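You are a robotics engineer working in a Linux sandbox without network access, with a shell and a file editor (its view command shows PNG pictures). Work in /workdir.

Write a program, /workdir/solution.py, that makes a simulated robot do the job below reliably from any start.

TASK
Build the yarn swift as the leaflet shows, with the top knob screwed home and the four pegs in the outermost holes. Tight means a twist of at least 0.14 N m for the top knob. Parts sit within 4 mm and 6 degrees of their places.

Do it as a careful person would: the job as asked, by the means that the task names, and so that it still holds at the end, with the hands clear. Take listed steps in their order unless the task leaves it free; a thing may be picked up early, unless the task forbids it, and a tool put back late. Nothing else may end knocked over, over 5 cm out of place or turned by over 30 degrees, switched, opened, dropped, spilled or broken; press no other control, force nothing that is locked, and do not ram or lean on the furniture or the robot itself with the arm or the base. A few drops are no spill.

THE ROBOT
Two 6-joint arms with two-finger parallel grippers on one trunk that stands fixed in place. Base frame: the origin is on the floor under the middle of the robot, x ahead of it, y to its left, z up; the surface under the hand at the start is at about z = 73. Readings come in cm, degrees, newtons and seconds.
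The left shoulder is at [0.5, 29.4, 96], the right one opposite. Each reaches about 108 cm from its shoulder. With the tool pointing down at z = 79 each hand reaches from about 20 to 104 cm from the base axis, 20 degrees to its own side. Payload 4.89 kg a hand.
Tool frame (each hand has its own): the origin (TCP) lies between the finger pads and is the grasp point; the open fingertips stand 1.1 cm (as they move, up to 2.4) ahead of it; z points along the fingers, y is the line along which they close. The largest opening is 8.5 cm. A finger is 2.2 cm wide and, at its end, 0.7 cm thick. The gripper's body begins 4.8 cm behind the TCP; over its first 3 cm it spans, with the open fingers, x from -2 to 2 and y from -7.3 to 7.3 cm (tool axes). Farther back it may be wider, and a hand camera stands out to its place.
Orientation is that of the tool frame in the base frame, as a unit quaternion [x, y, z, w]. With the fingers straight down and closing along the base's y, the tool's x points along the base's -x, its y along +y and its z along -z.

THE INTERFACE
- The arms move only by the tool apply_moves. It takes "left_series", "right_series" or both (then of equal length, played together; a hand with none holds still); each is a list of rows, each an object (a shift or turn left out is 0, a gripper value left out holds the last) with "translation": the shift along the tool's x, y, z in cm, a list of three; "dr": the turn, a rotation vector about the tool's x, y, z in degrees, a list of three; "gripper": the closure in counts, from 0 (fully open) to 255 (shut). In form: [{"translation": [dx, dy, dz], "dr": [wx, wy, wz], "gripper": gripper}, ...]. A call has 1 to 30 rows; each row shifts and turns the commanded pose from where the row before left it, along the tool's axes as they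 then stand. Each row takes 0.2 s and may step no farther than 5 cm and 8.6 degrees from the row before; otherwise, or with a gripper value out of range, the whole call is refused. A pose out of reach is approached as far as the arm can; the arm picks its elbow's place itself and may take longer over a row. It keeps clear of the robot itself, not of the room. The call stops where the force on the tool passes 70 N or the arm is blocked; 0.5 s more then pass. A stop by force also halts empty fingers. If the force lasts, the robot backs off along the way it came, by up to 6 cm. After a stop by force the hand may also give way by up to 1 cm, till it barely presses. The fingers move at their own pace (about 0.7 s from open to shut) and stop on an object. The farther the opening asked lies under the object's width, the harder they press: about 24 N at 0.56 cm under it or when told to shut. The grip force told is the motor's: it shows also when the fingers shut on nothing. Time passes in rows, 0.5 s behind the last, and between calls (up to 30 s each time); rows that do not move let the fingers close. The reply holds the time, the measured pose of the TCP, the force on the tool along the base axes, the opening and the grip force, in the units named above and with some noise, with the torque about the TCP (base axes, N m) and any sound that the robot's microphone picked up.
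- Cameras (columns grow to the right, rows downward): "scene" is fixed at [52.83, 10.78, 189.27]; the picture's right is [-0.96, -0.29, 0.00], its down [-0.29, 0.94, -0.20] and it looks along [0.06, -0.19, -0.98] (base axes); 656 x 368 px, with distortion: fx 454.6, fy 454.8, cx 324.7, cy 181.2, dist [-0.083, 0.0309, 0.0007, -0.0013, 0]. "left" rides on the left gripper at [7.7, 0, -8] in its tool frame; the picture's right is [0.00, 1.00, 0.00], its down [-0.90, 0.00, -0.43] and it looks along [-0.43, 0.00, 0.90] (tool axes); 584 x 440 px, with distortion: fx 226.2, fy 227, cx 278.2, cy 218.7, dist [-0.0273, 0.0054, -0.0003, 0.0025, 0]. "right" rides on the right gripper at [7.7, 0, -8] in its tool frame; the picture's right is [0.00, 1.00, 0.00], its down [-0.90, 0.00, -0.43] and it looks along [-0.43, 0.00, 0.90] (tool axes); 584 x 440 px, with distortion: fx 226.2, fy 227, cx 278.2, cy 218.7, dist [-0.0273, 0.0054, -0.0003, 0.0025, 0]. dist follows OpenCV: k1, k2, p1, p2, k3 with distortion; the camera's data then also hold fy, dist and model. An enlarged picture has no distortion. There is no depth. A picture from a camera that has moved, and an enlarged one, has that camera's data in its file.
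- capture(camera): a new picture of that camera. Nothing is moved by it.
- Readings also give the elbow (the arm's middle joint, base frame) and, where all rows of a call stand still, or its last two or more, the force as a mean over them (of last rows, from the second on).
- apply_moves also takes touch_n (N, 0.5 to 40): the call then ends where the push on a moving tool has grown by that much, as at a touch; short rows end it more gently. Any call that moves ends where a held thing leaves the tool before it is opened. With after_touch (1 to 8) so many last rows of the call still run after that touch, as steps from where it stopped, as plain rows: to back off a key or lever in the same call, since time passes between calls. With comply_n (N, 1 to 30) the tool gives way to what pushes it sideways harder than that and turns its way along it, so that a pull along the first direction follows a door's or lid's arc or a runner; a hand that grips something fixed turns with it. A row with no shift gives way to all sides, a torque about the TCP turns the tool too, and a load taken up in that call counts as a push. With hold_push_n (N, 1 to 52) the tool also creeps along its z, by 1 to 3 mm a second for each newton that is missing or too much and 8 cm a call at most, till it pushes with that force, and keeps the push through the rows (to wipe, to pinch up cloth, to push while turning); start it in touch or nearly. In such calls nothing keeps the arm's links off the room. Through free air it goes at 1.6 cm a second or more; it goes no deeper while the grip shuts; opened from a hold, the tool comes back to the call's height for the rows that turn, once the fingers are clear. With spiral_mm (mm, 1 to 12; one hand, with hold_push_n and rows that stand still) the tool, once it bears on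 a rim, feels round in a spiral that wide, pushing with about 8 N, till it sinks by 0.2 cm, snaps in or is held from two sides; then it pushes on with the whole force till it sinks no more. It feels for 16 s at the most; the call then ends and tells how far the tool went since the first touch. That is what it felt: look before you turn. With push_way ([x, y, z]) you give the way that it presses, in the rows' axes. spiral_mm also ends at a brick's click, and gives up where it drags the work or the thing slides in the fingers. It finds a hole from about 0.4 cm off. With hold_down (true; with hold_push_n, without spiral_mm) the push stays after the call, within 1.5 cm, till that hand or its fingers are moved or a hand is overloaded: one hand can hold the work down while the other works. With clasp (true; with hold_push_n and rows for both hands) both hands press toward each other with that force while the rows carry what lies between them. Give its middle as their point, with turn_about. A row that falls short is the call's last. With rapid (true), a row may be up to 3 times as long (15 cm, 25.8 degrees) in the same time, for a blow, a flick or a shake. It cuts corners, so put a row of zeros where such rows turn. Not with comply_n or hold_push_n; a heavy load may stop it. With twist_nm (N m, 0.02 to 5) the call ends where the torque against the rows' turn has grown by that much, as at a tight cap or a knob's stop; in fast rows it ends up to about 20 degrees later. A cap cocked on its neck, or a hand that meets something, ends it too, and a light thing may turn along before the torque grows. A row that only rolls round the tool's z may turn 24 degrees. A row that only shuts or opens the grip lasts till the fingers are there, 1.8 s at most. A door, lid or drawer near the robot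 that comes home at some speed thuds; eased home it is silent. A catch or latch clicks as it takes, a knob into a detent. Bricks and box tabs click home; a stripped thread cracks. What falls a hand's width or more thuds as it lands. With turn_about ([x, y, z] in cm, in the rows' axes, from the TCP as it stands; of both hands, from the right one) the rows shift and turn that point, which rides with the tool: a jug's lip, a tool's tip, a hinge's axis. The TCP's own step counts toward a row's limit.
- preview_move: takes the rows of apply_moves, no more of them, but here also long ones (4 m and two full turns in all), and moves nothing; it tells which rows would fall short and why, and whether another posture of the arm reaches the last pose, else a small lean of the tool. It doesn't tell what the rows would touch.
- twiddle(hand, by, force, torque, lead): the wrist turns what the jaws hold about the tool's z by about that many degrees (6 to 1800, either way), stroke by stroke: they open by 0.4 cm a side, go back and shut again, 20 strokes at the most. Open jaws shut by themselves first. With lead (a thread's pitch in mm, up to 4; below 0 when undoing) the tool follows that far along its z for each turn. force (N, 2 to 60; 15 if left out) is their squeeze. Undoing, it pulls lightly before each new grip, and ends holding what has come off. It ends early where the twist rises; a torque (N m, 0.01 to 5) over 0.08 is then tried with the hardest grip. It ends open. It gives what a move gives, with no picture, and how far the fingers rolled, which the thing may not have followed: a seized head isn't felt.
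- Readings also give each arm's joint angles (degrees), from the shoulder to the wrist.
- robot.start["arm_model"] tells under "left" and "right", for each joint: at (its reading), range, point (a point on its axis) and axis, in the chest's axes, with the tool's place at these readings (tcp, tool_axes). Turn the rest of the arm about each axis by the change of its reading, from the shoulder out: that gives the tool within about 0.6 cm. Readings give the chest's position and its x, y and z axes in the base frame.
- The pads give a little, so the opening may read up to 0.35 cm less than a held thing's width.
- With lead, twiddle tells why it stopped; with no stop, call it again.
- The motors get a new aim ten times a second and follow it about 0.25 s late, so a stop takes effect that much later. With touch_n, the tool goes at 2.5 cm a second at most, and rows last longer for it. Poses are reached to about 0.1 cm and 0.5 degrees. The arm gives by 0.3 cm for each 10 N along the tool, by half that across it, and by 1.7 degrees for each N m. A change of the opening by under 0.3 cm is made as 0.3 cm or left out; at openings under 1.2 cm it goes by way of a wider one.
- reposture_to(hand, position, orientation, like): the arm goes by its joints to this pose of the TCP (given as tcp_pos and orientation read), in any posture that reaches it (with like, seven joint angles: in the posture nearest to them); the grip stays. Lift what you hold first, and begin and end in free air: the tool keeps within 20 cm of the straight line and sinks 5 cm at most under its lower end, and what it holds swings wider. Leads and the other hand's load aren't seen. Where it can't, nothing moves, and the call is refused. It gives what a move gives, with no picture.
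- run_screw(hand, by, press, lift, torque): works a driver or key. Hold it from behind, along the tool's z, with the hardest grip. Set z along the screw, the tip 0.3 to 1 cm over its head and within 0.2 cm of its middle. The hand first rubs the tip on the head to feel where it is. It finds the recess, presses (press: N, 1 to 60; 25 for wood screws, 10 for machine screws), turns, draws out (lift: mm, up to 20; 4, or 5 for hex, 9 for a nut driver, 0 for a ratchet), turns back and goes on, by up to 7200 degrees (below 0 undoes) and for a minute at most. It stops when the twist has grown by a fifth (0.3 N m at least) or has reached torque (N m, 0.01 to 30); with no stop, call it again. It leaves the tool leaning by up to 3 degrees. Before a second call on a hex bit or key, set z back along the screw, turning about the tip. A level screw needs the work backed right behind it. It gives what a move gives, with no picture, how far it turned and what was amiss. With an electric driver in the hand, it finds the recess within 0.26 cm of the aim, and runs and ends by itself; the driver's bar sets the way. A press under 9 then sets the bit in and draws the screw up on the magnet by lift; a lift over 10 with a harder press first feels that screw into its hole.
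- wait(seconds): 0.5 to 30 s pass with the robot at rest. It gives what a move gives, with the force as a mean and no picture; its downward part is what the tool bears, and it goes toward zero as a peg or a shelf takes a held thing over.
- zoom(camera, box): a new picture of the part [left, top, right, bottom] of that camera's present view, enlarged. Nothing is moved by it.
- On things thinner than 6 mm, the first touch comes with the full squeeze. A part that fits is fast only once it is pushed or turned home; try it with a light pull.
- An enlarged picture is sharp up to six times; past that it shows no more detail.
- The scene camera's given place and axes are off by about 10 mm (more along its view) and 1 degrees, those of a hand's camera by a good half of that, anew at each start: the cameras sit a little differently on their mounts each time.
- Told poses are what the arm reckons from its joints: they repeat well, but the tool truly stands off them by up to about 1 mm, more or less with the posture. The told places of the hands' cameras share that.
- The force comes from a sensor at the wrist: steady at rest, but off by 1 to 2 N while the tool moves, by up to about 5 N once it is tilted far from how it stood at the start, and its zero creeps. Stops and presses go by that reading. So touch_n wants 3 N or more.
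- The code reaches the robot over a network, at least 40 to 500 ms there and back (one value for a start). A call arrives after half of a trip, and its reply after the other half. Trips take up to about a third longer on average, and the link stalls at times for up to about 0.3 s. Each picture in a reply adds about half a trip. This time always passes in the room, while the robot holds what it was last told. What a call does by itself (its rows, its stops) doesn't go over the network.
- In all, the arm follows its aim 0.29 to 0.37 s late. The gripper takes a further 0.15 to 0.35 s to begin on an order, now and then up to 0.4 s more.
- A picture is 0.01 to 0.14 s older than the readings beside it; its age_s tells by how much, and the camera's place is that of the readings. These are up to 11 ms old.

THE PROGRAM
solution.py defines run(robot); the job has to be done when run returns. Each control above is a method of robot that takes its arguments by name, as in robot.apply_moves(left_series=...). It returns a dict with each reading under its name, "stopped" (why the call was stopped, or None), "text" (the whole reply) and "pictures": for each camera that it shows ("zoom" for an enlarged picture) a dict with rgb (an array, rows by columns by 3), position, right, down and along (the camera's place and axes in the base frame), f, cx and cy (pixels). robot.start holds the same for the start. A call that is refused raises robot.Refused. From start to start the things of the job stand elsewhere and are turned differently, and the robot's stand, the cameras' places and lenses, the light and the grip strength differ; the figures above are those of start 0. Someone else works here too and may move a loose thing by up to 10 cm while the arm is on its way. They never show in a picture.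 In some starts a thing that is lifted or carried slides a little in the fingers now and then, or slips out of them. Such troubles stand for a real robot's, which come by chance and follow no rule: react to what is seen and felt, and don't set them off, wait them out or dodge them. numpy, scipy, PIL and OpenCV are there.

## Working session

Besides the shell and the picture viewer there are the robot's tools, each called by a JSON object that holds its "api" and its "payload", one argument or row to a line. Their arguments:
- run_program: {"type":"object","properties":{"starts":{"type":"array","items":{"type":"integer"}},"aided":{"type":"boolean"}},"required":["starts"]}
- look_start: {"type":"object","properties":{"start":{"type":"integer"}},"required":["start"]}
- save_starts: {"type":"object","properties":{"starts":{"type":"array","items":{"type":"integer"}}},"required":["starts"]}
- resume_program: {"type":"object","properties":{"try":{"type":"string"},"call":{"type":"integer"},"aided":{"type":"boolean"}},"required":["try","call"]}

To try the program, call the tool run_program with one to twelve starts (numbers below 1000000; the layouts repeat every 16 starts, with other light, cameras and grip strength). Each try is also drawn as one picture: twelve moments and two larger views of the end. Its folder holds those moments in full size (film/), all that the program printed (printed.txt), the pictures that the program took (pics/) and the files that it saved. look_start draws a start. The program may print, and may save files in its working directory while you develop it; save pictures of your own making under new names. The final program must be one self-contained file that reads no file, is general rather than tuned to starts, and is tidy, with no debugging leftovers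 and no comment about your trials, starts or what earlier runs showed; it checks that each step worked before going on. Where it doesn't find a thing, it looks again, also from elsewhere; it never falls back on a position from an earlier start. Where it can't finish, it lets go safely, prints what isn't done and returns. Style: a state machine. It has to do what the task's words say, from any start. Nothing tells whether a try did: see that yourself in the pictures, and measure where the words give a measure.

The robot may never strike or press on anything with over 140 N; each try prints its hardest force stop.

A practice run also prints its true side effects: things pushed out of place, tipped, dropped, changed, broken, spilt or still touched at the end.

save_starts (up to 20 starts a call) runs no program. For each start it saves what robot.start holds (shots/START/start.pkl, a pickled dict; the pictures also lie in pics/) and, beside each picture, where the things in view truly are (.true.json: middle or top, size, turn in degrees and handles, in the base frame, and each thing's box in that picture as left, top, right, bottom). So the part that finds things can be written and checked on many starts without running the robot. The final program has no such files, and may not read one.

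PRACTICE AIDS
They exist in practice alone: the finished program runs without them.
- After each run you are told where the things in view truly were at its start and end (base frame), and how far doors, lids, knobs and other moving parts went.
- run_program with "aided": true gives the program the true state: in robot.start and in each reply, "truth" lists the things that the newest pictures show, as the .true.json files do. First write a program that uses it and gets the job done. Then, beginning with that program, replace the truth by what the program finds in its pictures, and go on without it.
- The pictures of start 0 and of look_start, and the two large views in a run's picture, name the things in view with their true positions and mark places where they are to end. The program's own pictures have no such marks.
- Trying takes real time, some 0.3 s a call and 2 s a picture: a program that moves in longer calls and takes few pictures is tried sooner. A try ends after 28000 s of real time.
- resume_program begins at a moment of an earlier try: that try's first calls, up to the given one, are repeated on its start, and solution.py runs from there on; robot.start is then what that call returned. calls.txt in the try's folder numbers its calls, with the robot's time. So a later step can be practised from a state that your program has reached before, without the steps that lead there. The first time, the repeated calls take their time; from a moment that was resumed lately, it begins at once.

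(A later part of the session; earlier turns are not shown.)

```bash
        """Lowers the held part and tells whether it has gone on, or in, as far as it should."""
        bench, hand = self.bench, self.hand
        part = hand.part
        seat = part.level_goal()[2, 3]
        bottom = shift(z=seat - 0.2 - part.pose[2, 3]) @ hand.pose
        if part.shape is PEG:
            hand.feel(bottom, 0.25, 3.0)
            views = bench.views_of_work(hand)
            bench.refit(part.base, views)
            bench.refit_hold(hand, views)
            tip = apply(inv(part.base.pose @ part.seat), part.pose[:3, 3])
            return norm(tip[:2]) < 0.2 and tip[2] < TENON - 0.15
        allowed = {KNOB: 0.85, WASHER: 0.6}.get(part.shape, 0.3)
        for force in (4.0, 7.0):
            hand.feel(bottom, 0.3, force)
            if part.pose[2, 3] - seat < allowed:
                return True
        return False

    def place(self):
        bench, hand, part = self.bench, self.hand, self.part
        tool, _ = bench.placing(hand, part, hand.hold, part.goal() @ spins(part.shape), hand.opening + 1.4)
        if tool is None or (part.shape is KNOB and slant(tool) > 4):
            return State.SET_ASIDE
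        bench.go(hand, shift(z=part.entry + 3) @ tool)
        self.align(3)
        self.align(0.7)
        if not self.lower():
            hand.rise(part.goal()[2, 3] + part.entry + 3 - part.pose[2, 3], 0.7)
            raise Setback(f"the {part.name} did not go home")
        if part.shape is KNOB:
            self.twiddle(hand, 540)
            hand.rise(4.0, 1.0)
        else:
            self.let_go(hand)
        return State.CHECK

    def offset(self, hand, part):
        """Measures a part on the swift and returns its pose relative to its seat."""
        bench, shape = self.bench, part.shape
        point = part.goal()[:3, 3] + min(shape.height / 2, 3) * UP
        views = bench.look(hand, point, (18, 7), 27, (40, 40))
        bench.refit(part.base, views)
        things = bench.things(part)
        guesses = (part.pose, spun_like(shape, part.goal(), part.pose))
        result = best_fit(fit(shape, guess, views, things, reach=0.5) for guess in guesses)
        if result.quality < GOOD:
            part.lose()
            raise Setback(f"the {part.name} is not on the swift")
        part.pose = result.pose
        return inv(spun_like(shape, part.base.pose @ part.seat, part.pose)) @ part.pose

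    def check(self):
        part = self.part
        offset = self.offset(self.hand, part)
        raised = {KNOB: 0.8, PEG: TENON}.get(part.shape, 0.25)
        if norm(offset[:2, 3]) > 0.3 or offset[2, 3] > raised or lean(offset) > 8:
            raise Setback(f"the {part.name} is not in its place")
        part.placed = True
        print(f"The {part.name} is on.")
        return State.CHOOSE

    def twiddle(self, hand, angle):
        """Screws the knob on and tells whether it has reached its torque. The hand ends open."""
        hand.part = None
        reply = self.bench.link.call("twiddle", hand=hand.side, by=angle, force=15,
                                     torque=self.KNOB_TORQUE, lead=self.THREAD_PITCH_MM)
        return "rose to the torque" in reply["text"]

    def tighten(self):
        """Screws the knob home while the other hand keeps the feet from turning along."""
        bench, knob = self.bench, self.part
        grasp = bench.grasp(knob, square=True)
        if not grasp.hand:
            raise Setback("no hand reaches the knob")
        hand, helper = grasp.hand, bench.other(grasp.hand)
        steady = min((bench.grasp(bar, hands=[helper], offset=10.5, other_tool=grasp.tool, also=[(SWEEP, knob.pose)])
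                      for bar in bench.parts[:2]), key=lambda each: each.cost)
        knob_views = bench.look_at(hand, KNOB, knob.pose)
        if steady.hand:
            bench.take(steady, bench.look_at(helper, steady.part.shape, steady.part.pose))
        bench.take(grasp, knob_views)
        tight = any(self.twiddle(hand, 720) for _ in range(5))
        hand.rise(4.0, 1.0)
        if steady.hand:
            bench.park(hand)
            self.let_go(helper)
        if self.offset(hand, knob)[2, 3] > 0.25 or not tight:
            raise Setback("the knob is not home")
        knob.fast = True
        print("The knob is tight.")
        return State.CHOOSE

    def plan_press(self):
        """Grasps for the two pegs of an arm, one for each hand."""
        bench, plans = self.bench, []
        for hand, (peg, mate) in product(bench.hands, permutations(self.pair())):
            first = bench.grasp(peg, hands=[hand])
            if first.hand:
                plans.append((first, bench.grasp(mate, hands=[bench.other(hand)], other_tool=first.tool)))
        plans = [plan for plan in plans if plan[1].hand]
        if not plans:
            raise Setback("the hands can't reach both pegs")
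        return min(plans, key=lambda plan: plan[0].cost + plan[1].cost)

    def shift_both(self, shifts):
        """Shifts both hands at once and returns the mean upward force on them."""
        hands = self.bench.hands
        series = {f"{hand.side}_series": [{"translation": (way @ hand.pose[:3, :3]).tolist()}, {}, {}, {}]
                  for hand, way in zip(hands, shifts)}
        if self.bench.link.call("apply_moves", **series)["stopped"]:
            raise Setback("the hands were stopped while pressing")
        return np.mean([hand.reading("contact_force")[2] for hand in hands])

    def press(self):
        """Pushes an arm's two pegs home at once, so that each holds the arm against the other."""
        bench, ways = self.bench, {}
        plan = self.plan_press()
        for grasp in plan:
            hand, peg = grasp.hand, grasp.part
            views = bench.look(hand, peg.middle, (18, 8), 28)
            bench.refit(peg.base, views)
            before = peg.pose
            bench.refit(peg, views)
            grasp.tool = frame(peg.middle - apply(before, PEG.height / 2 * UP)) @ grasp.tool
            bench.take(grasp, views)
            ways[hand] = apply(peg.level_goal(), PEG.waist * UP) - apply(peg.pose, PEG.waist * UP)
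        rest = self.shift_both(np.zeros((2, 3)))
        force = 0.0
        for step in range(24):
            force = self.shift_both([ways[hand] / 5 if step < 5 else -0.2 * UP for hand in bench.hands]) - rest
            if force > self.push:
                break
        for _ in range(20):
            if force > 3:
                force = self.shift_both([0.2 * UP] * 2) - rest
        for grasp in plan:
            grasp.hand.release(grasp.opening)
        for grasp in plan:
            grasp.hand.rise(5.0, 1.0)
        offsets = [self.offset(grasp.hand, grasp.part) for grasp in plan[::-1]]
        if any(offset[2, 3] > 0.25 or lean(offset) > 4.5 for offset in offsets):
            self.push = min(self.push + 8, 40)
            raise Setback("a peg is not home")
        for peg in self.pair():
            peg.fast = True
        print(f"Both pegs of the {self.part.base.name} are home.")
        return State.CHOOSE

    def recover(self):
        """Lets go of what stands on its own, lifts the hands clear, and goes on."""
        for hand in self.bench.hands:
            if hand.part and (hand.part.placed or hand.part is self.foot):
                self.let_go(hand)
        if not all(hand.calibrated for hand in self.bench.hands):
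            return State.SURVEY
        if self.held() and self.stumbles > 2:
            return State.SET_ASIDE
        return State.CHOOSE

    def finish(self):
        """Leaves both hands empty and clear, and tells what is done."""
        for hand in self.bench.hands:
            with suppress(Setback):
                if hand.part and not hand.part.placed:
                    self.hand = hand
                    self.set_aside()
            with suppress(Setback):
                if hand.part and not hand.part.placed:
                    hand.feel(shift(z=TABLE - lowest(hand.part.shape, hand.part.pose)) @ hand.pose)
                if hand.part:
                    self.let_go(hand)
                self.bench.park(hand)
        undone = [part.name for part in self.bench.parts
                  if not part.placed or (part.shape in (KNOB, PEG) and not part.fast)]
        print("Not done: " + ", ".join(undone) + "." if undone else "The yarn swift is built.")
        return State.DONE


def run(robot):
    Builder(robot).run()
E
python3 - <<'E'
p='/workdir/src/a_head.py'; s=open(p).read()
s=s.replace("from copy import copy\n","from collections import Counter\nfrom contextlib import suppress\nfrom copy import copy\n").replace("import product","import permutations, product").replace("from scipy.spatial.transform","from scipy.spatial import KDTree\nfrom scipy.spatial.transform")
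open(p,'w').write(s)
p='/workdir/src/b_shapes.py'; s=open(p).read()
s=s.replace("LEAFLET = Leaflet()",'SWEEP = Lathe(None, [(0, 4), (7.5, 4), (7.5, 9), (10.5, 10), (10.5, 18), (0, 18)])\nLEAFLET = Leaflet()')
open(p,'w').write(s)
p='/workdir/src/c_vision.py'; s=open(p).read()
s=s.replace('''    def tipped(angle, height):
        return shift(z=height) @ turn("y", angle) @ shift(z=-shape.height / 2)

''','').replace('''def stances(shape, upset):''','''def tipped(shape, angle, height):
    return shift(z=height) @ turn("y", angle) @ shift(z=-shape.height / 2)


def stances(shape, upset):''').replace("tipped(88","tipped(shape, 88").replace("tipped(22","tipped(shape, 22").replace("tipped(80","tipped(shape, 80").replace("tipped(180","tipped(shape, 180")
open(p,'w').write(s)
p='/workdir/src/d_hand.py'; s=open(p).read()
s=s.replace('''    @property
    def possible(self):
        return (self.bend > 14) & (self.bend < 158) & (np.abs(self.roll) < 172)''','''    def possible(self, margin):
        return (self.bend > 10 + 2 * margin) & (self.bend < 160 - margin) & (np.abs(self.roll) < 175 - margin)''')
open(p,'w').write(s)
E
cat > dev/t13.py <<'E'
import sys,os
exec(open('/workdir/dev/vt.py').read())
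for f in sorted(glob.glob('/workdir/src/[d-g]_*.py')): exec(compile(open(f).read(),f,'exec'))
class R: pass
for s in [int(a) for a in sys.argv[1:]]:
    r=R(); r.start=pickle.load(open(f'/workdir/shots/{s}/start.pkl','rb')); b=Bench(r); b.overview=[View(p) for p in start_pics(s).values()]
    t0=time.time()
    try: b.map_room()
    except Setback as e: print(s,e); continue
    L=b.fixtures[0][1]; k=[t for t in LAY[s%16] if t['name']=='leaflet'][0]; W=b.fixtures[1][1]
    pk=[t for t in LAY[s%16] if t['name']=='yarn peg'][0]
    print(s,'leaf',apply(inv(level(k['centre'],k['yaw'])),L[:3,3]),'%.0f'%wrap(heading(L)-k['yaw']),'wall %.0f %.0f'%(heading(W),apply(inv(W),np.array(k['centre']))[0]),'area',b.table.sum(),'red',[tuple(int(v) for v in p[:2]) for p in b.patches('red')],'brass',[tuple(int(v) for v in p[:2]) for p in b.patches('brass')],'%.1fs'%(time.time()-t0))
E
export OMP_NUM_THREADS=1; (python3 dev/t13.py $(seq 0 17) > dev/o_a.txt 2>&1 & python3 dev/t13.py $(seq 18 31) 35 45 51 61 > dev/o_b.txt 2>&1; wait); cat dev/o_a.txt dev/o_b.txt
```

```text
0 leaf [ -1.21  -9.45 -12.64] 0 wall -45 -14 area 8424 red [(93, 20), (108, 3), (46, -23), (74, 0)] brass [(92, 20), (43, -23), (107, 3)] 1.8s
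1 leaf [  1.09 -10.74 -10.9 ] 0 wall 0 -12 area 8296 red [(67, 43), (70, -16), (73, 17), (88, 43), (50, 37)] brass [(80, 45), (75, 14), (68, -19)] 1.4s
2 the leaflet is not to be seen
3 leaf [  0.86 -11.57 -13.51] -1 wall -45 -18 area 8002 red [(93, 33), (68, 15), (49, -5), (84, 48), (97, 17)] brass [(91, 37), (102, 22), (43, -2), (79, 48), (57, 21)] 2.4s
4 leaf [  0.59  -8.88 -12.52] -4 wall -45 -16 area 8071 red [(100, 26), (52, -12), (85, 38), (68, 1), (113, 15)] brass [(98, 24), (50, -12), (85, 33), (113, 15)] 1.7s
5 leaf [  0.64 -11.41 -11.27] -0 wall -45 -16 area 8331 red [(91, 33), (49, -5), (66, 5), (100, 16), (81, 48)] brass [(90, 33), (46, -4), (98, 18), (78, 47), (67, 3)] 1.7s
6 leaf [  2.5  -12.29 -11.85] -1 wall -45 -20 area 8765 red [(98, 29), (54, -11), (72, 5), (84, 42), (108, 14), (40, -2)] brass [(97, 30), (45, -12), (107, 15), (69, 1), (81, 41)] 2.0s
7 leaf [  0.05 -11.13 -11.62] 0 wall -47 -18 area 8828 red [(85, 14), (103, 0), (46, -30), (71, -6)] brass [(83, 15), (42, -32), (99, 3), (67, -2)] 1.9s
8 leaf [ 34.11  -7.84 -13.  ] -170 wall 135 -51 area 8591 red [(91, 23), (112, 12), (75, -1), (93, -23), (43, -13), (71, -29), (115, -19)] brass [(89, 22), (108, 12), (73, -1)] 1.6s
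9 leaf [ -0.03  -8.61 -11.19] -1 wall -1 -14 area 8662 red [(63, 42), (58, -19), (60, 6), (82, 46), (47, 38)] brass [(59, 42), (55, -26), (56, -2), (78, 46)] 1.9s
10 leaf [  0.25 -10.3  -13.33] 1 wall -42 -15 area 7444 red [(93, 15), (51, -17), (74, 26), (58, 1)] brass [(92, 15), (53, -19), (72, 25), (58, 1)] 1.4s
11 leaf [-73.03 -45.17 -13.03] 175 wall 135 -52 area 8526 red [(99, 16), (52, -18), (71, -10), (90, 34), (109, -5), (95, -35), (70, -38)] brass [(98, 15), (48, -22), (106, 1)] 2.1s
12 leaf [  0.85  -7.6  -10.46] -0 wall -46 -16 area 8598 red [(89, 31), (68, 6), (58, -17), (106, 19), (73, 40), (42, -8), (70, -29)] brass [(88, 30), (47, -10), (67, 2), (74, 38)] 1.7s
13 leaf [ -2.19  -9.96 -13.14] 1 wall 0 -13 area 8007 red [(46, 79), (49, 50), (46, 16), (68, 80), (31, 81)] brass [(43, 15), (45, 77), (45, 44)] 1.5s
14 leaf [-34.59 -53.02 -13.53] -96 wall -135 -43 area 8249 red [(69, -1), (47, -12), (106, 7), (86, -28), (101, -14), (111, -30)] brass [(47, -17), (104, 7), (66, -1)] 1.6s
15 leaf [ -1.04 -10.02 -10.37] 0 wall -45 -13 area 8688 red [(98, 16), (51, -29), (63, -8), (86, 32), (109, 1)] brass [(96, 15), (46, -27), (62, -9), (85, 32), (106, 0)] 2.1s
16 leaf [ -1.15 -10.07 -11.49] -1 wall -45 -14 area 8016 red [(100, 10), (74, -1), (49, -25), (87, 26), (113, 0)] brass [(99, 10), (84, 27), (50, -28), (72, -6), (111, 0)] 1.8s
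17 leaf [ -0.7   -8.28 -10.55] -0 wall 0 -14 area 8677 red [(70, 42), (70, -17), (74, 18), (90, 44), (52, 38)] brass [(67, -17), (67, 44), (78, 14)] 2.1s
18 leaf [  0.34  -8.68 -10.64] 0 wall -46 -17 area 7904 red [(92, 35), (48, -6), (75, 17), (101, 17), (84, 49)] brass [(89, 37), (45, -5), (95, 20), (71, 18)] 2.0s
19 leaf [  1.99 -10.8  -11.92] -1 wall -45 -18 area 8208 red [(94, 29), (49, -6), (70, 13), (84, 47), (105, 17)] brass [(95, 35), (44, -8), (82, 48), (71, 11), (103, 19)] 1.7s
20 leaf [ 40.53 -10.95 -13.75] -178 wall 134 -56 area 8036 red [(98, 27), (50, -8), (112, 16), (84, 38), (67, 2), (104, -22), (76, -27), (90, -10)] brass [(96, 26), (44, -11), (112, 17), (81, 33)] 1.6s
21 leaf [ -0.25 -10.24 -12.93] -0 wall -45 -18 area 8646 red [(97, 26), (68, 5), (50, -4), (84, 44)] brass [(97, 26), (83, 43), (47, -6)] 1.7s
22 leaf [  0.26  -7.79 -10.83] -0 wall -45 -22 area 8047 red [(99, 29), (54, -11), (74, 4), (110, 14), (86, 42)] brass [(98, 29), (49, -10), (70, 1), (109, 15)] 1.6s
23 leaf [ -1.   -12.24 -13.46] 0 wall -45 -18 area 8825 red [(83, 13), (46, -32), (70, -7), (102, 0)] brass [(81, 12), (43, -33), (67, -7), (99, 3)] 1.8s
24 leaf [  0.04  -9.33 -12.04] -1 wall -45 -22 area 8525 red [(105, 14), (48, -24), (75, -2), (85, 24), (118, 6)] brass [(97, 18), (46, -22), (74, -2), (114, 11)] 2.1s
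25 leaf [-50.44 -44.18 -13.32] -115 wall -90 -46 area 8585 red [(75, 44), (56, -21), (59, 5), (89, 12), (100, 27), (85, -4)] brass [(53, -23), (71, 44), (54, -7)] 1.9s
26 leaf [ -3.73   1.25 -13.54] 147 wall 135 -56 area 8174 red [(87, 21), (46, -15), (103, 9), (58, 2), (70, 28), (118, -10), (94, -31)] brass [(82, 23), (40, -16), (100, 10)] 1.9s
27 leaf [  1.15  -9.2  -12.31] -1 wall -45 -18 area 8470 red [(97, 21), (53, -19), (106, 3), (71, -10), (90, 35)] brass [(95, 22), (48, -21), (105, 4)] 2.1s
28 leaf [ -0.12 -11.62 -11.71] 1 wall -45 -13 area 8027 red [(94, 28), (68, 7), (58, -17), (76, 39), (110, 20), (43, -8)] brass [(92, 28), (53, -13), (76, 38), (107, 20)] 1.6s
29 leaf [ -2.86 -11.94 -11.66] 0 wall 0 -12 area 8430 red [(43, 79), (45, 16), (66, 81), (48, 52)] brass [(42, 11), (42, 82)] 2.2s
30 leaf [ -0.62  -7.76 -11.79] 1 wall -44 -16 area 8784 red [(96, 18), (48, -12), (69, 0), (84, 32), (109, 5)] brass [(92, 20), (47, -19), (105, 7), (63, 2), (81, 33)] 1.7s
31 leaf [ -2.35 -10.32 -12.18] -1 wall -45 -11 area 8457 red [(97, 18), (51, -26), (64, -6), (109, 2), (86, 33)] brass [(96, 17), (45, -26), (63, -8), (106, 1)] 1.6s
35 leaf [ 10.4   -8.18 -13.28] -180 wall 135 -51 area 8165 red [(91, 35), (100, 18), (45, -2), (64, 17), (106, -12), (85, 50), (78, -17)] brass [(90, 36), (45, -5), (102, 22)] 1.9s
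45 leaf [ 24.17  -9.51 -13.3 ] 177 wall 180 -54 area 8642 red [(52, 79), (49, 51), (38, 17), (34, 76), (70, 79), (84, 44), (74, 23)] brass [(39, 16), (42, 79)] 2.5s
51 leaf [ -5.63  -8.18 -13.52] -180 wall 134 -52 area 8487 red [(89, 38), (48, -4), (105, 24), (63, 17), (104, -11), (79, -18)] brass [(88, 39), (47, -7), (103, 24), (61, 17)] 1.7s
61 leaf [  1.92  -9.3  -10.65] -0 wall 0 -14 area 8329 red [(49, 78), (47, 14), (49, 50), (69, 81), (32, 77)] brass [(48, 76), (43, 11), (65, 81)] 1.9s
```

```bash
cd /workdir && ls -la . src dev && wc -l src/*.py && cat src/a_head.py src/b_shapes.py
```

```text
.:
total 40
drwxr-xr-x  8 agent agent 4096 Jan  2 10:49 .
drwxr-xr-x 22 root  root  4096 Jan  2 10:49 ..
drwxr-xr-x  2 agent agent 4096 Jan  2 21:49 dev
drwxr-xr-x  2 agent agent 4096 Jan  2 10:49 pics
drwxr-xr-x 23 agent agent 4096 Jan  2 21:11 runs
drwxr-xr-x 38 agent agent 4096 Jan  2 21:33 shots
-rw-r--r--  1 agent agent 5582 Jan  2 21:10 solution.py
drwxr-xr-x  2 agent agent 4096 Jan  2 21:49 src
drwxr-xr-x  3 agent agent 4096 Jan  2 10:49 start0

dev:
total 7252
drwxr-xr-x 2 agent agent    4096 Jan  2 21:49 .
drwxr-xr-x 8 agent agent    4096 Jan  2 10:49 ..
-rw-r--r-- 1 agent agent    1085 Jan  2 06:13 e1.py
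-rw-r--r-- 1 agent agent    1796 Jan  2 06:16 e2.py
-rw-r--r-- 1 agent agent    2340 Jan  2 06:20 e3.py
-rw-r--r-- 1 agent agent    2090 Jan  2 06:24 e4.py
-rw-r--r-- 1 agent agent    2272 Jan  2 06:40 e5.py
-rw-r--r-- 1 agent agent    2880 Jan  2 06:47 e6.py
-rw-r--r-- 1 agent agent    1809 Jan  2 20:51 e7.py
-rw-r--r-- 1 agent agent    1488 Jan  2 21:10 e8.py
-rw-r--r-- 1 agent agent     884 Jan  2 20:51 lay.py
-rw-r--r-- 1 agent agent   35259 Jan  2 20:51 layouts.pkl
-rw-r--r-- 1 agent agent    2250 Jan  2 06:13 lib0.py
-rw-r--r-- 1 agent agent    4094 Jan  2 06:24 lib1.py
-rw-r--r-- 1 agent agent 1617376 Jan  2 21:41 m.png
-rw-r--r-- 1 agent agent     784 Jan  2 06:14 mont.py
-rw-r--r-- 1 agent agent    3619 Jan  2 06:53 mounts.pkl
-rw-r--r-- 1 agent agent    2873 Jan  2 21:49 o_a.txt
-rw-r--r-- 1 agent agent    3003 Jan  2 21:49 o_b.txt
-rw-r--r-- 1 agent agent     790 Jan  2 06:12 ov.py
-rw-r--r-- 1 agent agent 2778839 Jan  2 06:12 ov0.png
-rw-r--r-- 1 agent agent 2856191 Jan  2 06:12 ov1.png
-rw-r--r-- 1 agent agent     901 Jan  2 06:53 t1.py
-rw-r--r-- 1 agent agent    1187 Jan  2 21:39 t10.py
-rw-r--r-- 1 agent agent    1629 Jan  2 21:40 t11.py
-rw-r--r-- 1 agent agent     842 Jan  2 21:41 t12.py
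-rw-r--r-- 1 agent agent     931 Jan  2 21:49 t13.py
-rw-r--r-- 1 agent agent    1126 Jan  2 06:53 t2.py
-rw-r--r-- 1 agent agent    2579 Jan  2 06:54 t3.py
-rw-r--r-- 1 agent agent     869 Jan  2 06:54 t4.py
-rw-r--r-- 1 agent agent    1902 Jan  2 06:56 t5.py
-rw-r--r-- 1 agent agent     250 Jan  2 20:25 t6.py
-rw-r--r-- 1 agent agent     267 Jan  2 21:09 t7.py
-rw-r--r-- 1 agent agent     527 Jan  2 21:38 t8.py
-rw-r--r-- 1 agent agent    1916 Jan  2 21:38 t9.py
-rw-r--r-- 1 agent agent    1724 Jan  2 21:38 vt.py

src:
total 100
drwxr-xr-x 2 agent agent  4096 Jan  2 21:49 .
drwxr-xr-x 8 agent agent  4096 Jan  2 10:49 ..
-rw-r--r-- 1 agent agent  2950 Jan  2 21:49 a_head.py
-rw-r--r-- 1 agent agent 12364 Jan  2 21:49 b_shapes.py
-rw-r--r-- 1 agent agent 13309 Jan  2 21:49 c_vision.py
-rw-r--r-- 1 agent agent  7237 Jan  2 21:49 d_hand.py
-rw-r--r-- 1 agent agent 15063 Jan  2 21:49 e_plan.py
-rw-r--r-- 1 agent agent 14114 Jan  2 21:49 f_look.py
-rw-r--r-- 1 agent agent 14910 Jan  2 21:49 g_build.py
  105 src/a_head.py
  259 src/b_shapes.py
  280 src/c_vision.py
  167 src/d_hand.py
  313 src/e_plan.py
  257 src/f_look.py
  349 src/g_build.py
 1730 total
"""Builds a yarn swift from its parts, in the order of its leaflet.

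Every part is found by fitting the edges of its shape to enlarged pictures, is
measured again in the fingers, and is checked in its place before the next one.
Lengths are in cm, angles in degrees, and poses are 4 x 4 matrices.
"""
from collections import Counter
from contextlib import suppress
from copy import copy
from dataclasses import dataclass, field
from enum import Enum
from functools import cached_property, lru_cache
from itertools import permutations, product

import cv2
import numpy as np
from scipy.spatial import KDTree
from scipy.spatial.transform import Rotation

TABLE = 73.0
UP = np.array([0.0, 0.0, 1.0])


class Setback(Exception):
    """A step went wrong in a way that a new attempt may put right."""


# ---------------------------------------------------------------- geometry

inv = np.linalg.inv
norm = np.linalg.norm


def unit(v):
    return v / np.maximum(norm(v, axis=-1, keepdims=True), 1e-9)


def wrap(angle, period=360.0):
    return (angle + period / 2) % period - period / 2


def lattice(*axes):
    return np.stack(np.meshgrid(*axes, indexing="ij"), -1).reshape(-1, len(axes)).astype(float)


def frame(position=(0, 0, 0), axes=np.eye(3)):
    """A pose, or a stack of poses from a stack of positions or of axes."""
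    stack = np.broadcast_shapes(np.shape(position)[:-1], np.shape(axes)[:-2])
    pose = np.tile(np.eye(4), (*stack, 1, 1))
    pose[..., :3, :3], pose[..., :3, 3] = axes, position
    return pose


def shift(x=0.0, y=0.0, z=0.0):
    return frame((x, y, z))


def turn(axis, angle):
    return frame(axes=Rotation.from_euler(axis, angle, degrees=True).as_matrix())


def apply(pose, points):
    """Points moved by a pose, or by each of a stack of poses."""
    points = np.asarray(points, float)
    offset = pose[..., None, :3, 3] if points.ndim > 1 else pose[..., :3, 3]
    return points @ np.swapaxes(pose[..., :3, :3], -1, -2) + offset


def bearing(vector):
    return np.degrees(np.arctan2(vector[..., 1], vector[..., 0]))


def heading(pose):
    return bearing(pose[..., :3, 0])


def lean(pose):
    """The angle between a pose's z axis and the vertical."""
    return np.degrees(np.arccos(np.clip(pose[..., 2, 2], -1, 1)))


def level(position, yaw):
    return frame(position) @ turn("z", yaw)


def levelled(pose):
    return level(pose[:3, 3], heading(pose))


def gap(a, b):
    return norm(a[:3, 3] - b[:3, 3])


def tool_pose(position, yaw, pitch=0.0, roll=0.0):
    """Fingers down, camera side toward yaw; pitch swings the fingertips to that side."""
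    angles = np.stack(np.broadcast_arrays(yaw, 180 + roll, pitch), -1)
    return frame(position, Rotation.from_euler("ZXY", angles, degrees=True).as_matrix())


def tool_angles(pose):
    flipped = Rotation.from_matrix(pose[:3, :3] * [1, -1, -1])
    yaw, roll, pitch = flipped.as_euler("ZXY", degrees=True)
    return np.array([yaw, -pitch, roll])


# ---------------------------------------------------------------- shapes

CONVEX, CONCAVE, ROUNDED = range(3)


class Edges:
    """Points on a shape's edges, each with its direction and its two faces' normals."""

    def __init__(self, rows):
        self.point, self.way, self.face_a, self.face_b, self.kind = map(np.array, zip(*rows))

    def facing(self, eyes):
        """Which points show as an edge from each eye, given in the shape's frame."""
        a, b = (eyes @ face.T > (face * self.point).sum(1) for face in (self.face_a, self.face_b))
        return np.where(self.kind == ROUNDED, a ^ b, np.where(self.kind == CONVEX, a | b, a & b))


def line(start, end, face_a, face_b, kind, step):
    start, end = np.array(start, float), np.array(end, float)
    count = int(np.ceil(norm(end - start) / step))
    return [(start + (end - start) * (k + 0.5) / count, unit(end - start), face_a, face_b, kind)
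            for k in range(count)]


def ring(centre, radius, face_a, face_b, kind, step):
    """A level circle; its faces' normals are given as (outward, upward)."""
    rows = []
    for angle in np.linspace(0, 2 * np.pi, int(max(8, 2 * np.pi * radius / step)), endpoint=False):
        out = np.array([np.cos(angle), np.sin(angle), 0.0])
        rows.append((centre + radius * out, np.cross(UP, out),
                     face_a[0] * out + face_a[1] * UP, face_b[0] * out + face_b[1] * UP, kind))
    return rows


def corners(profile):
    """A counter-clockwise outline as (corner, next, normal before, normal after, kind)."""
    profile = np.array(profile, float)
    ways = unit(np.roll(profile, -1, 0) - profile)
    normals = ways[:, ::-1] * [1, -1]
    for k, corner in enumerate(profile):
        kind = CONVEX if ways[k] @ normals[k - 1] < 0 else CONCAVE
        yield corner, profile[(k + 1) % len(profile)], normals[k - 1], normals[k], kind


def box_distance(points, centre, half):
    x, y, z = (np.abs(points[..., k] - centre[k]) - half[k] for k in range(3))
    outside = np.sqrt(np.maximum(x, 0) ** 2 + np.maximum(y, 0) ** 2 + np.maximum(z, 0) ** 2)
    return outside + np.minimum(np.maximum(x, np.maximum(y, z)), 0)


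class Shape:
    """A thing's form. A part's origin is the middle of its underside, as it lies in the swift.

    distance(points) is roughly the distance from it, below zero inside it, and
    hull holds points on it that stand for it when it is tested against others,
    which are to keep its berth. probes are points that show in its colour, step
    spaces its edge points, and blur is the slack with which it is first sought.
    The fingers take it at the height waist, with their tips depth beyond that.
    """

    berth = 0.0

    @cached_property
    def fine(self):
        return Edges(self.edge_rows(self.step))

    @cached_property
    def coarse(self):
        return Edges(self.edge_rows(3 * self.step))

    @cached_property
    def extent(self):
        return norm(self.hull, axis=1).max()


class Lathe(Shape):
    """A turned part, given by its (radius, height) outline; soft corners show no line."""

    blur = 0.25

    def __init__(self, colour, profile, grip=(0, 0), soft=(), step=0.12):
        self.colour, self.profile, self.soft, self.step = colour, profile, soft, step
        self.waist, self.depth = grip
        self.radius, self.height = np.max(profile, 0)
        self.width = 2 * self.radius
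        self.wall = np.array(profile[1:-1] if profile[0][0] == 0 else profile[1:-2], float)
        self.hull = self.rings(np.union1d(self.wall[:, 1], np.arange(0, self.height)), 1.0, 8)
        self.probes = self.rings(self.height * np.array([0.3, 0.6, 0.9]), 0.6, 3)

    def rings(self, heights, share, count):
        radii = share * np.interp(heights, self.wall[:, 1], self.wall[:, 0])
        return np.array([(r * np.cos(a), r * np.sin(a), z) for r, z in zip(radii, heights)
                         for a in np.linspace(0, 2 * np.pi, count, endpoint=False)])

    def edge_rows(self, step):
        rows = []
        sector = np.pi / int(np.clip(3.0 / step, 10, 24))
        for k, (corner, following, before, after, kind) in enumerate(corners(self.profile)):
            if corner[0] > 0:
                kind = ROUNDED if k in self.soft else kind
                rows += ring(corner[1] * UP, corner[0], before, after, kind, step)
            if after[0] > 0.3:
                for angle in np.arange(0, 2 * np.pi - sector / 2, sector):
                    out, left, right = (np.array([np.cos(a), np.sin(a), 0.0]) for a in
                                        (angle, angle - sector / 2, angle + sector / 2))
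                    rows += line(corner[0] * out + corner[1] * UP,
                                 following[0] * out + following[1] * UP,
                                 after[0] * left + after[1] * UP,
                                 after[0] * right + after[1] * UP, ROUNDED, step)
        return rows

    def distance(self, points):
        radius, z = np.hypot(points[..., 0], points[..., 1]), points[..., 2]
        outside = radius - np.interp(z, self.wall[:, 1], self.wall[:, 0])
        return np.maximum(outside, np.abs(z - self.height / 2) - self.height / 2)


class Bar(Shape):
    """A bar along x with holes and a lap notch in its top (notch = 1) or underside (-1)."""

    colour, step, blur, depth = "red", 0.3, 0.5, 1.1

    def __init__(self, size, notch, holes=(), post=None):
        self.notch, self.holes, self.post = notch, holes, post
        self.length, self.width, self.height = size
        self.radius, self.waist = self.length / 2, self.height - 0.5
        self.hull = lattice(np.linspace(-self.radius, self.radius, int(self.length / 1.5)),
                            (-self.width / 2, self.width / 2), (0, self.height))
        if post:
            self.hull = np.vstack([self.hull, post.hull[::4]])
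        self.probes = lattice(np.linspace(-0.85, 0.85, 12) * self.radius, [0], [self.height / 2])

    def edge_rows(self, step):
        end, side, top = self.radius, self.width / 2, self.height
        wall = [(side + NOTCH_PLAY + NOTCH_BEVEL, top), (side + NOTCH_PLAY, top - NOTCH_BEVEL),
                (side + NOTCH_PLAY, top / 2)]
        outline = [(-end, 0), (end, 0), (end, top), *wall, *[(-x, z) for x, z in wall[::-1]],
                   (-end, top)]
        if self.notch < 0:
            outline = [(x, top - z) for x, z in outline[::-1]]
        rows = []
        for (x, z), (x2, z2), before, after, kind in corners(outline):
            before, after = (np.array([n[0], 0, n[1]]) for n in (before, after))
            rows += line((x, -side, z), (x, side, z), before, after, kind, step * 0.6)
            for y in (-side, side):
                rows += line((x, y, z), (x2, y, z2), after, np.array([0, y / side, 0]), CONVEX, step)
        for x, radius in self.holes:
            upper = top / 2 if x == 0 and self.notch > 0 else top
            lower = top / 2 if x == 0 and self.notch < 0 else 0
            rows += ring(np.array([x, 0, upper]), radius, (0, 1), (0, 1), CONVEX, step / 3)
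            rows += ring(np.array([x, 0, lower]), radius, (0, -1), (0, -1), CONVEX, step / 3)
        return rows + (self.post.edge_rows(step / 2) if self.post else [])

    def distance(self, points):
        half = np.array([self.length, self.width, self.height]) / 2
        notch = box_distance(points, (1 + self.notch) * half * UP,
                             (half[1] + NOTCH_BEVEL, 2 * half[1], half[2]))
        distance = np.maximum(box_distance(points, half * UP, half), -notch)
        return np.minimum(distance, self.post.distance(points)) if self.post else distance


class Boxes(Shape):
    """Boxes, each (x from, x to, y from, y to, z from, z to), and their mirror images in y."""

    def __init__(self, boxes, spacing=2.5, berth=0.0):
        self.berth = berth
        spans = np.array(boxes, float).reshape(-1, 3, 2)
        self.centres, self.halves = spans.mean(2), np.ptp(spans, axis=2) / 2
        points = np.vstack([lattice(*[np.linspace(low, high, int((high - low) / spacing) + 2)
                                      for low, high in box]) for box in spans])
        self.hull = np.unique(np.vstack([points, points * [1, -1, 1]]), axis=0)

    def distance(self, points):
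        folded = points.copy()
        folded[..., 1] = np.abs(folded[..., 1])
        return np.min([box_distance(folded, *box) for box in zip(self.centres, self.halves)], 0)


class Leaflet(Shape):
    """A sheet that leans back toward y on its stand; the origin is the middle of its lower edge."""

    colour, step, blur, berth = "paper", 0.8, 1.5, 3.0
    radius, height, run, stand = 21.0, 26.5, 13.5, 19.5

    def __init__(self):
        self.rise = np.array([0, self.run, self.height])
        self.face = unit(np.array([0, -self.height, self.run]))
        self.hull = self.sheet(np.linspace(-1, 1, 22), np.linspace(0, 1, 12))
        self.probes = self.sheet((-0.95, -0.5, 0, 0.5, 0.95), (0.04, 0.35, 0.65))

    def sheet(self, across, up):
        return np.array([(x * self.radius, 0, 0) + t * self.rise for x, t in product(across, up)])

    def edge_rows(self, step):
        outline = self.sheet((-1, 1), (0, 1))[[0, 1, 3, 2]]
        return [row for start, end in zip(outline, np.roll(outline, 1, 0))
                for row in line(start, end, self.face, self.face, CONVEX, step)]

    def distance(self, points):
        half = np.array([self.radius, self.stand / 2, self.height / 2])
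        return np.maximum(box_distance(points, half * [0, 1, 1], half), points @ self.face)


NOTCH_PLAY, NOTCH_BEVEL = 0.04, 0.155
AXLE_TOP, PEG_CIRCLE, TENON = 7.6, 19.5, 1.5
AXLE = Lathe("steel", [(0, 1.1), (0.4, 1.1), (0.4, 6.6), (0.3, 6.7), (0.3, 7.5), (0.22, AXLE_TOP),
                       (0, AXLE_TOP)], soft=(1, 3, 4))
ARM_HOLES = [(0, 0.45)] + [(s * x, 0.54) for s in (-1, 1) for x in (12.5, 16.0, PEG_CIRCLE)]
FOOT = Bar((25, 4, 2.2), notch=1, post=AXLE)
CROSS = Bar((25, 4, 2.2), notch=-1, holes=[(0, 0.45)])
LOWER_ARM = Bar((42, 3, 1.8), notch=1, holes=ARM_HOLES)
UPPER_ARM = Bar((42, 3, 1.8), notch=-1, holes=ARM_HOLES)
SPACER = Lathe("pale", [(0.45, 0), (1.7, 0), (1.7, 2.2), (0.57, 2.2), (0.45, 2.1)], (1.4, 0.9))
WASHER = Lathe("brass", [(0.43, 0), (1.57, 0), (1.57, 0.4), (0.55, 0.4), (0.43, 0.3)], (0.2, 0.32))
KNOB = Lathe("pale", [(0, 0), (1.5, 0), (1.5, 1.0), (1.8, 1.4), (1.8, 2.4), (1.3, 2.9), (0, 2.9)],
             (1.9, 0.9))
PEG = Lathe("pale", [(0, 0), (0.5, 0), (0.5, TENON), (0.75, TENON + 0.01), (0.75, 9.8), (1.0, 10.33),
                     (1.0, 10.9), (0.6, 11.5), (0, 11.5)], (10.6, 1.6), soft=(4, 5, 6), step=0.16)
COLLAR = Lathe("pale", [(0, 0), (1.05, 0), (1.05, 1.5), (0, 1.5)])
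SWEEP = Lathe(None, [(0, 4), (7.5, 4), (7.5, 9), (10.5, 10), (10.5, 18), (0, 18)])
LEAFLET = Leaflet()
WALL = Boxes([(0, 40, 0, 300, -100, 200)], spacing=1000, berth=3.0)


def fingertip(opening):
    """How far the fingertips stand ahead of the TCP."""
    return np.sqrt(5.7 ** 2 - (opening / 2 - 0.5) ** 2) - 3.27


@lru_cache
def gripper(opening):
    """The fingers, and the rest of the gripper with its camera, in the tool's frame."""
    side, tip = opening / 2, fingertip(opening)
    fingers = Boxes([(-1.1, 1.1, side, side + 0.7, tip - 3.75, tip),
                     (-0.75, 0.75, side, side + 1.3, tip - 3.75, tip - 0.6)], spacing=1.2)
    body = Boxes([(-1.6, 1.6, side + 0.1, side + 3.2, tip - 5.6, tip - 3.75),
                  (-1.9, 1.9, side, max(side + 3.2, 6.7), -9.5, tip - 5.6),
                  (-1.9, 1.9, 0, 4, -10, -4.8), (-3.8, 3.8, 0, 3.8, -20, -10),
                  (-5.9, -3, 0, 2, -12.2, -8.3), (6, 10, 0, 1.6, -12, -8.3)])
    return fingers, body


def separation(shape, poses, things):
    """For each of a shape's poses, its least distance from the things, up to a few cm."""
    least = np.full(len(poses), 5.0)
    for other, pose in things:
        local = inv(pose) @ poses
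        near = other.distance(local[:, :3, 3]) < shape.extent + other.berth + 5
        if near.any():
            distance = np.minimum(other.distance(apply(local[near], shape.hull)).min(1),
                                  shape.distance(apply(inv(local[near]), other.hull)).min(1))
            least[near] = np.minimum(least[near], distance - other.berth)
    return least


def lowest(shape, poses):
    return apply(poses, shape.hull)[..., 2].min(-1)
```

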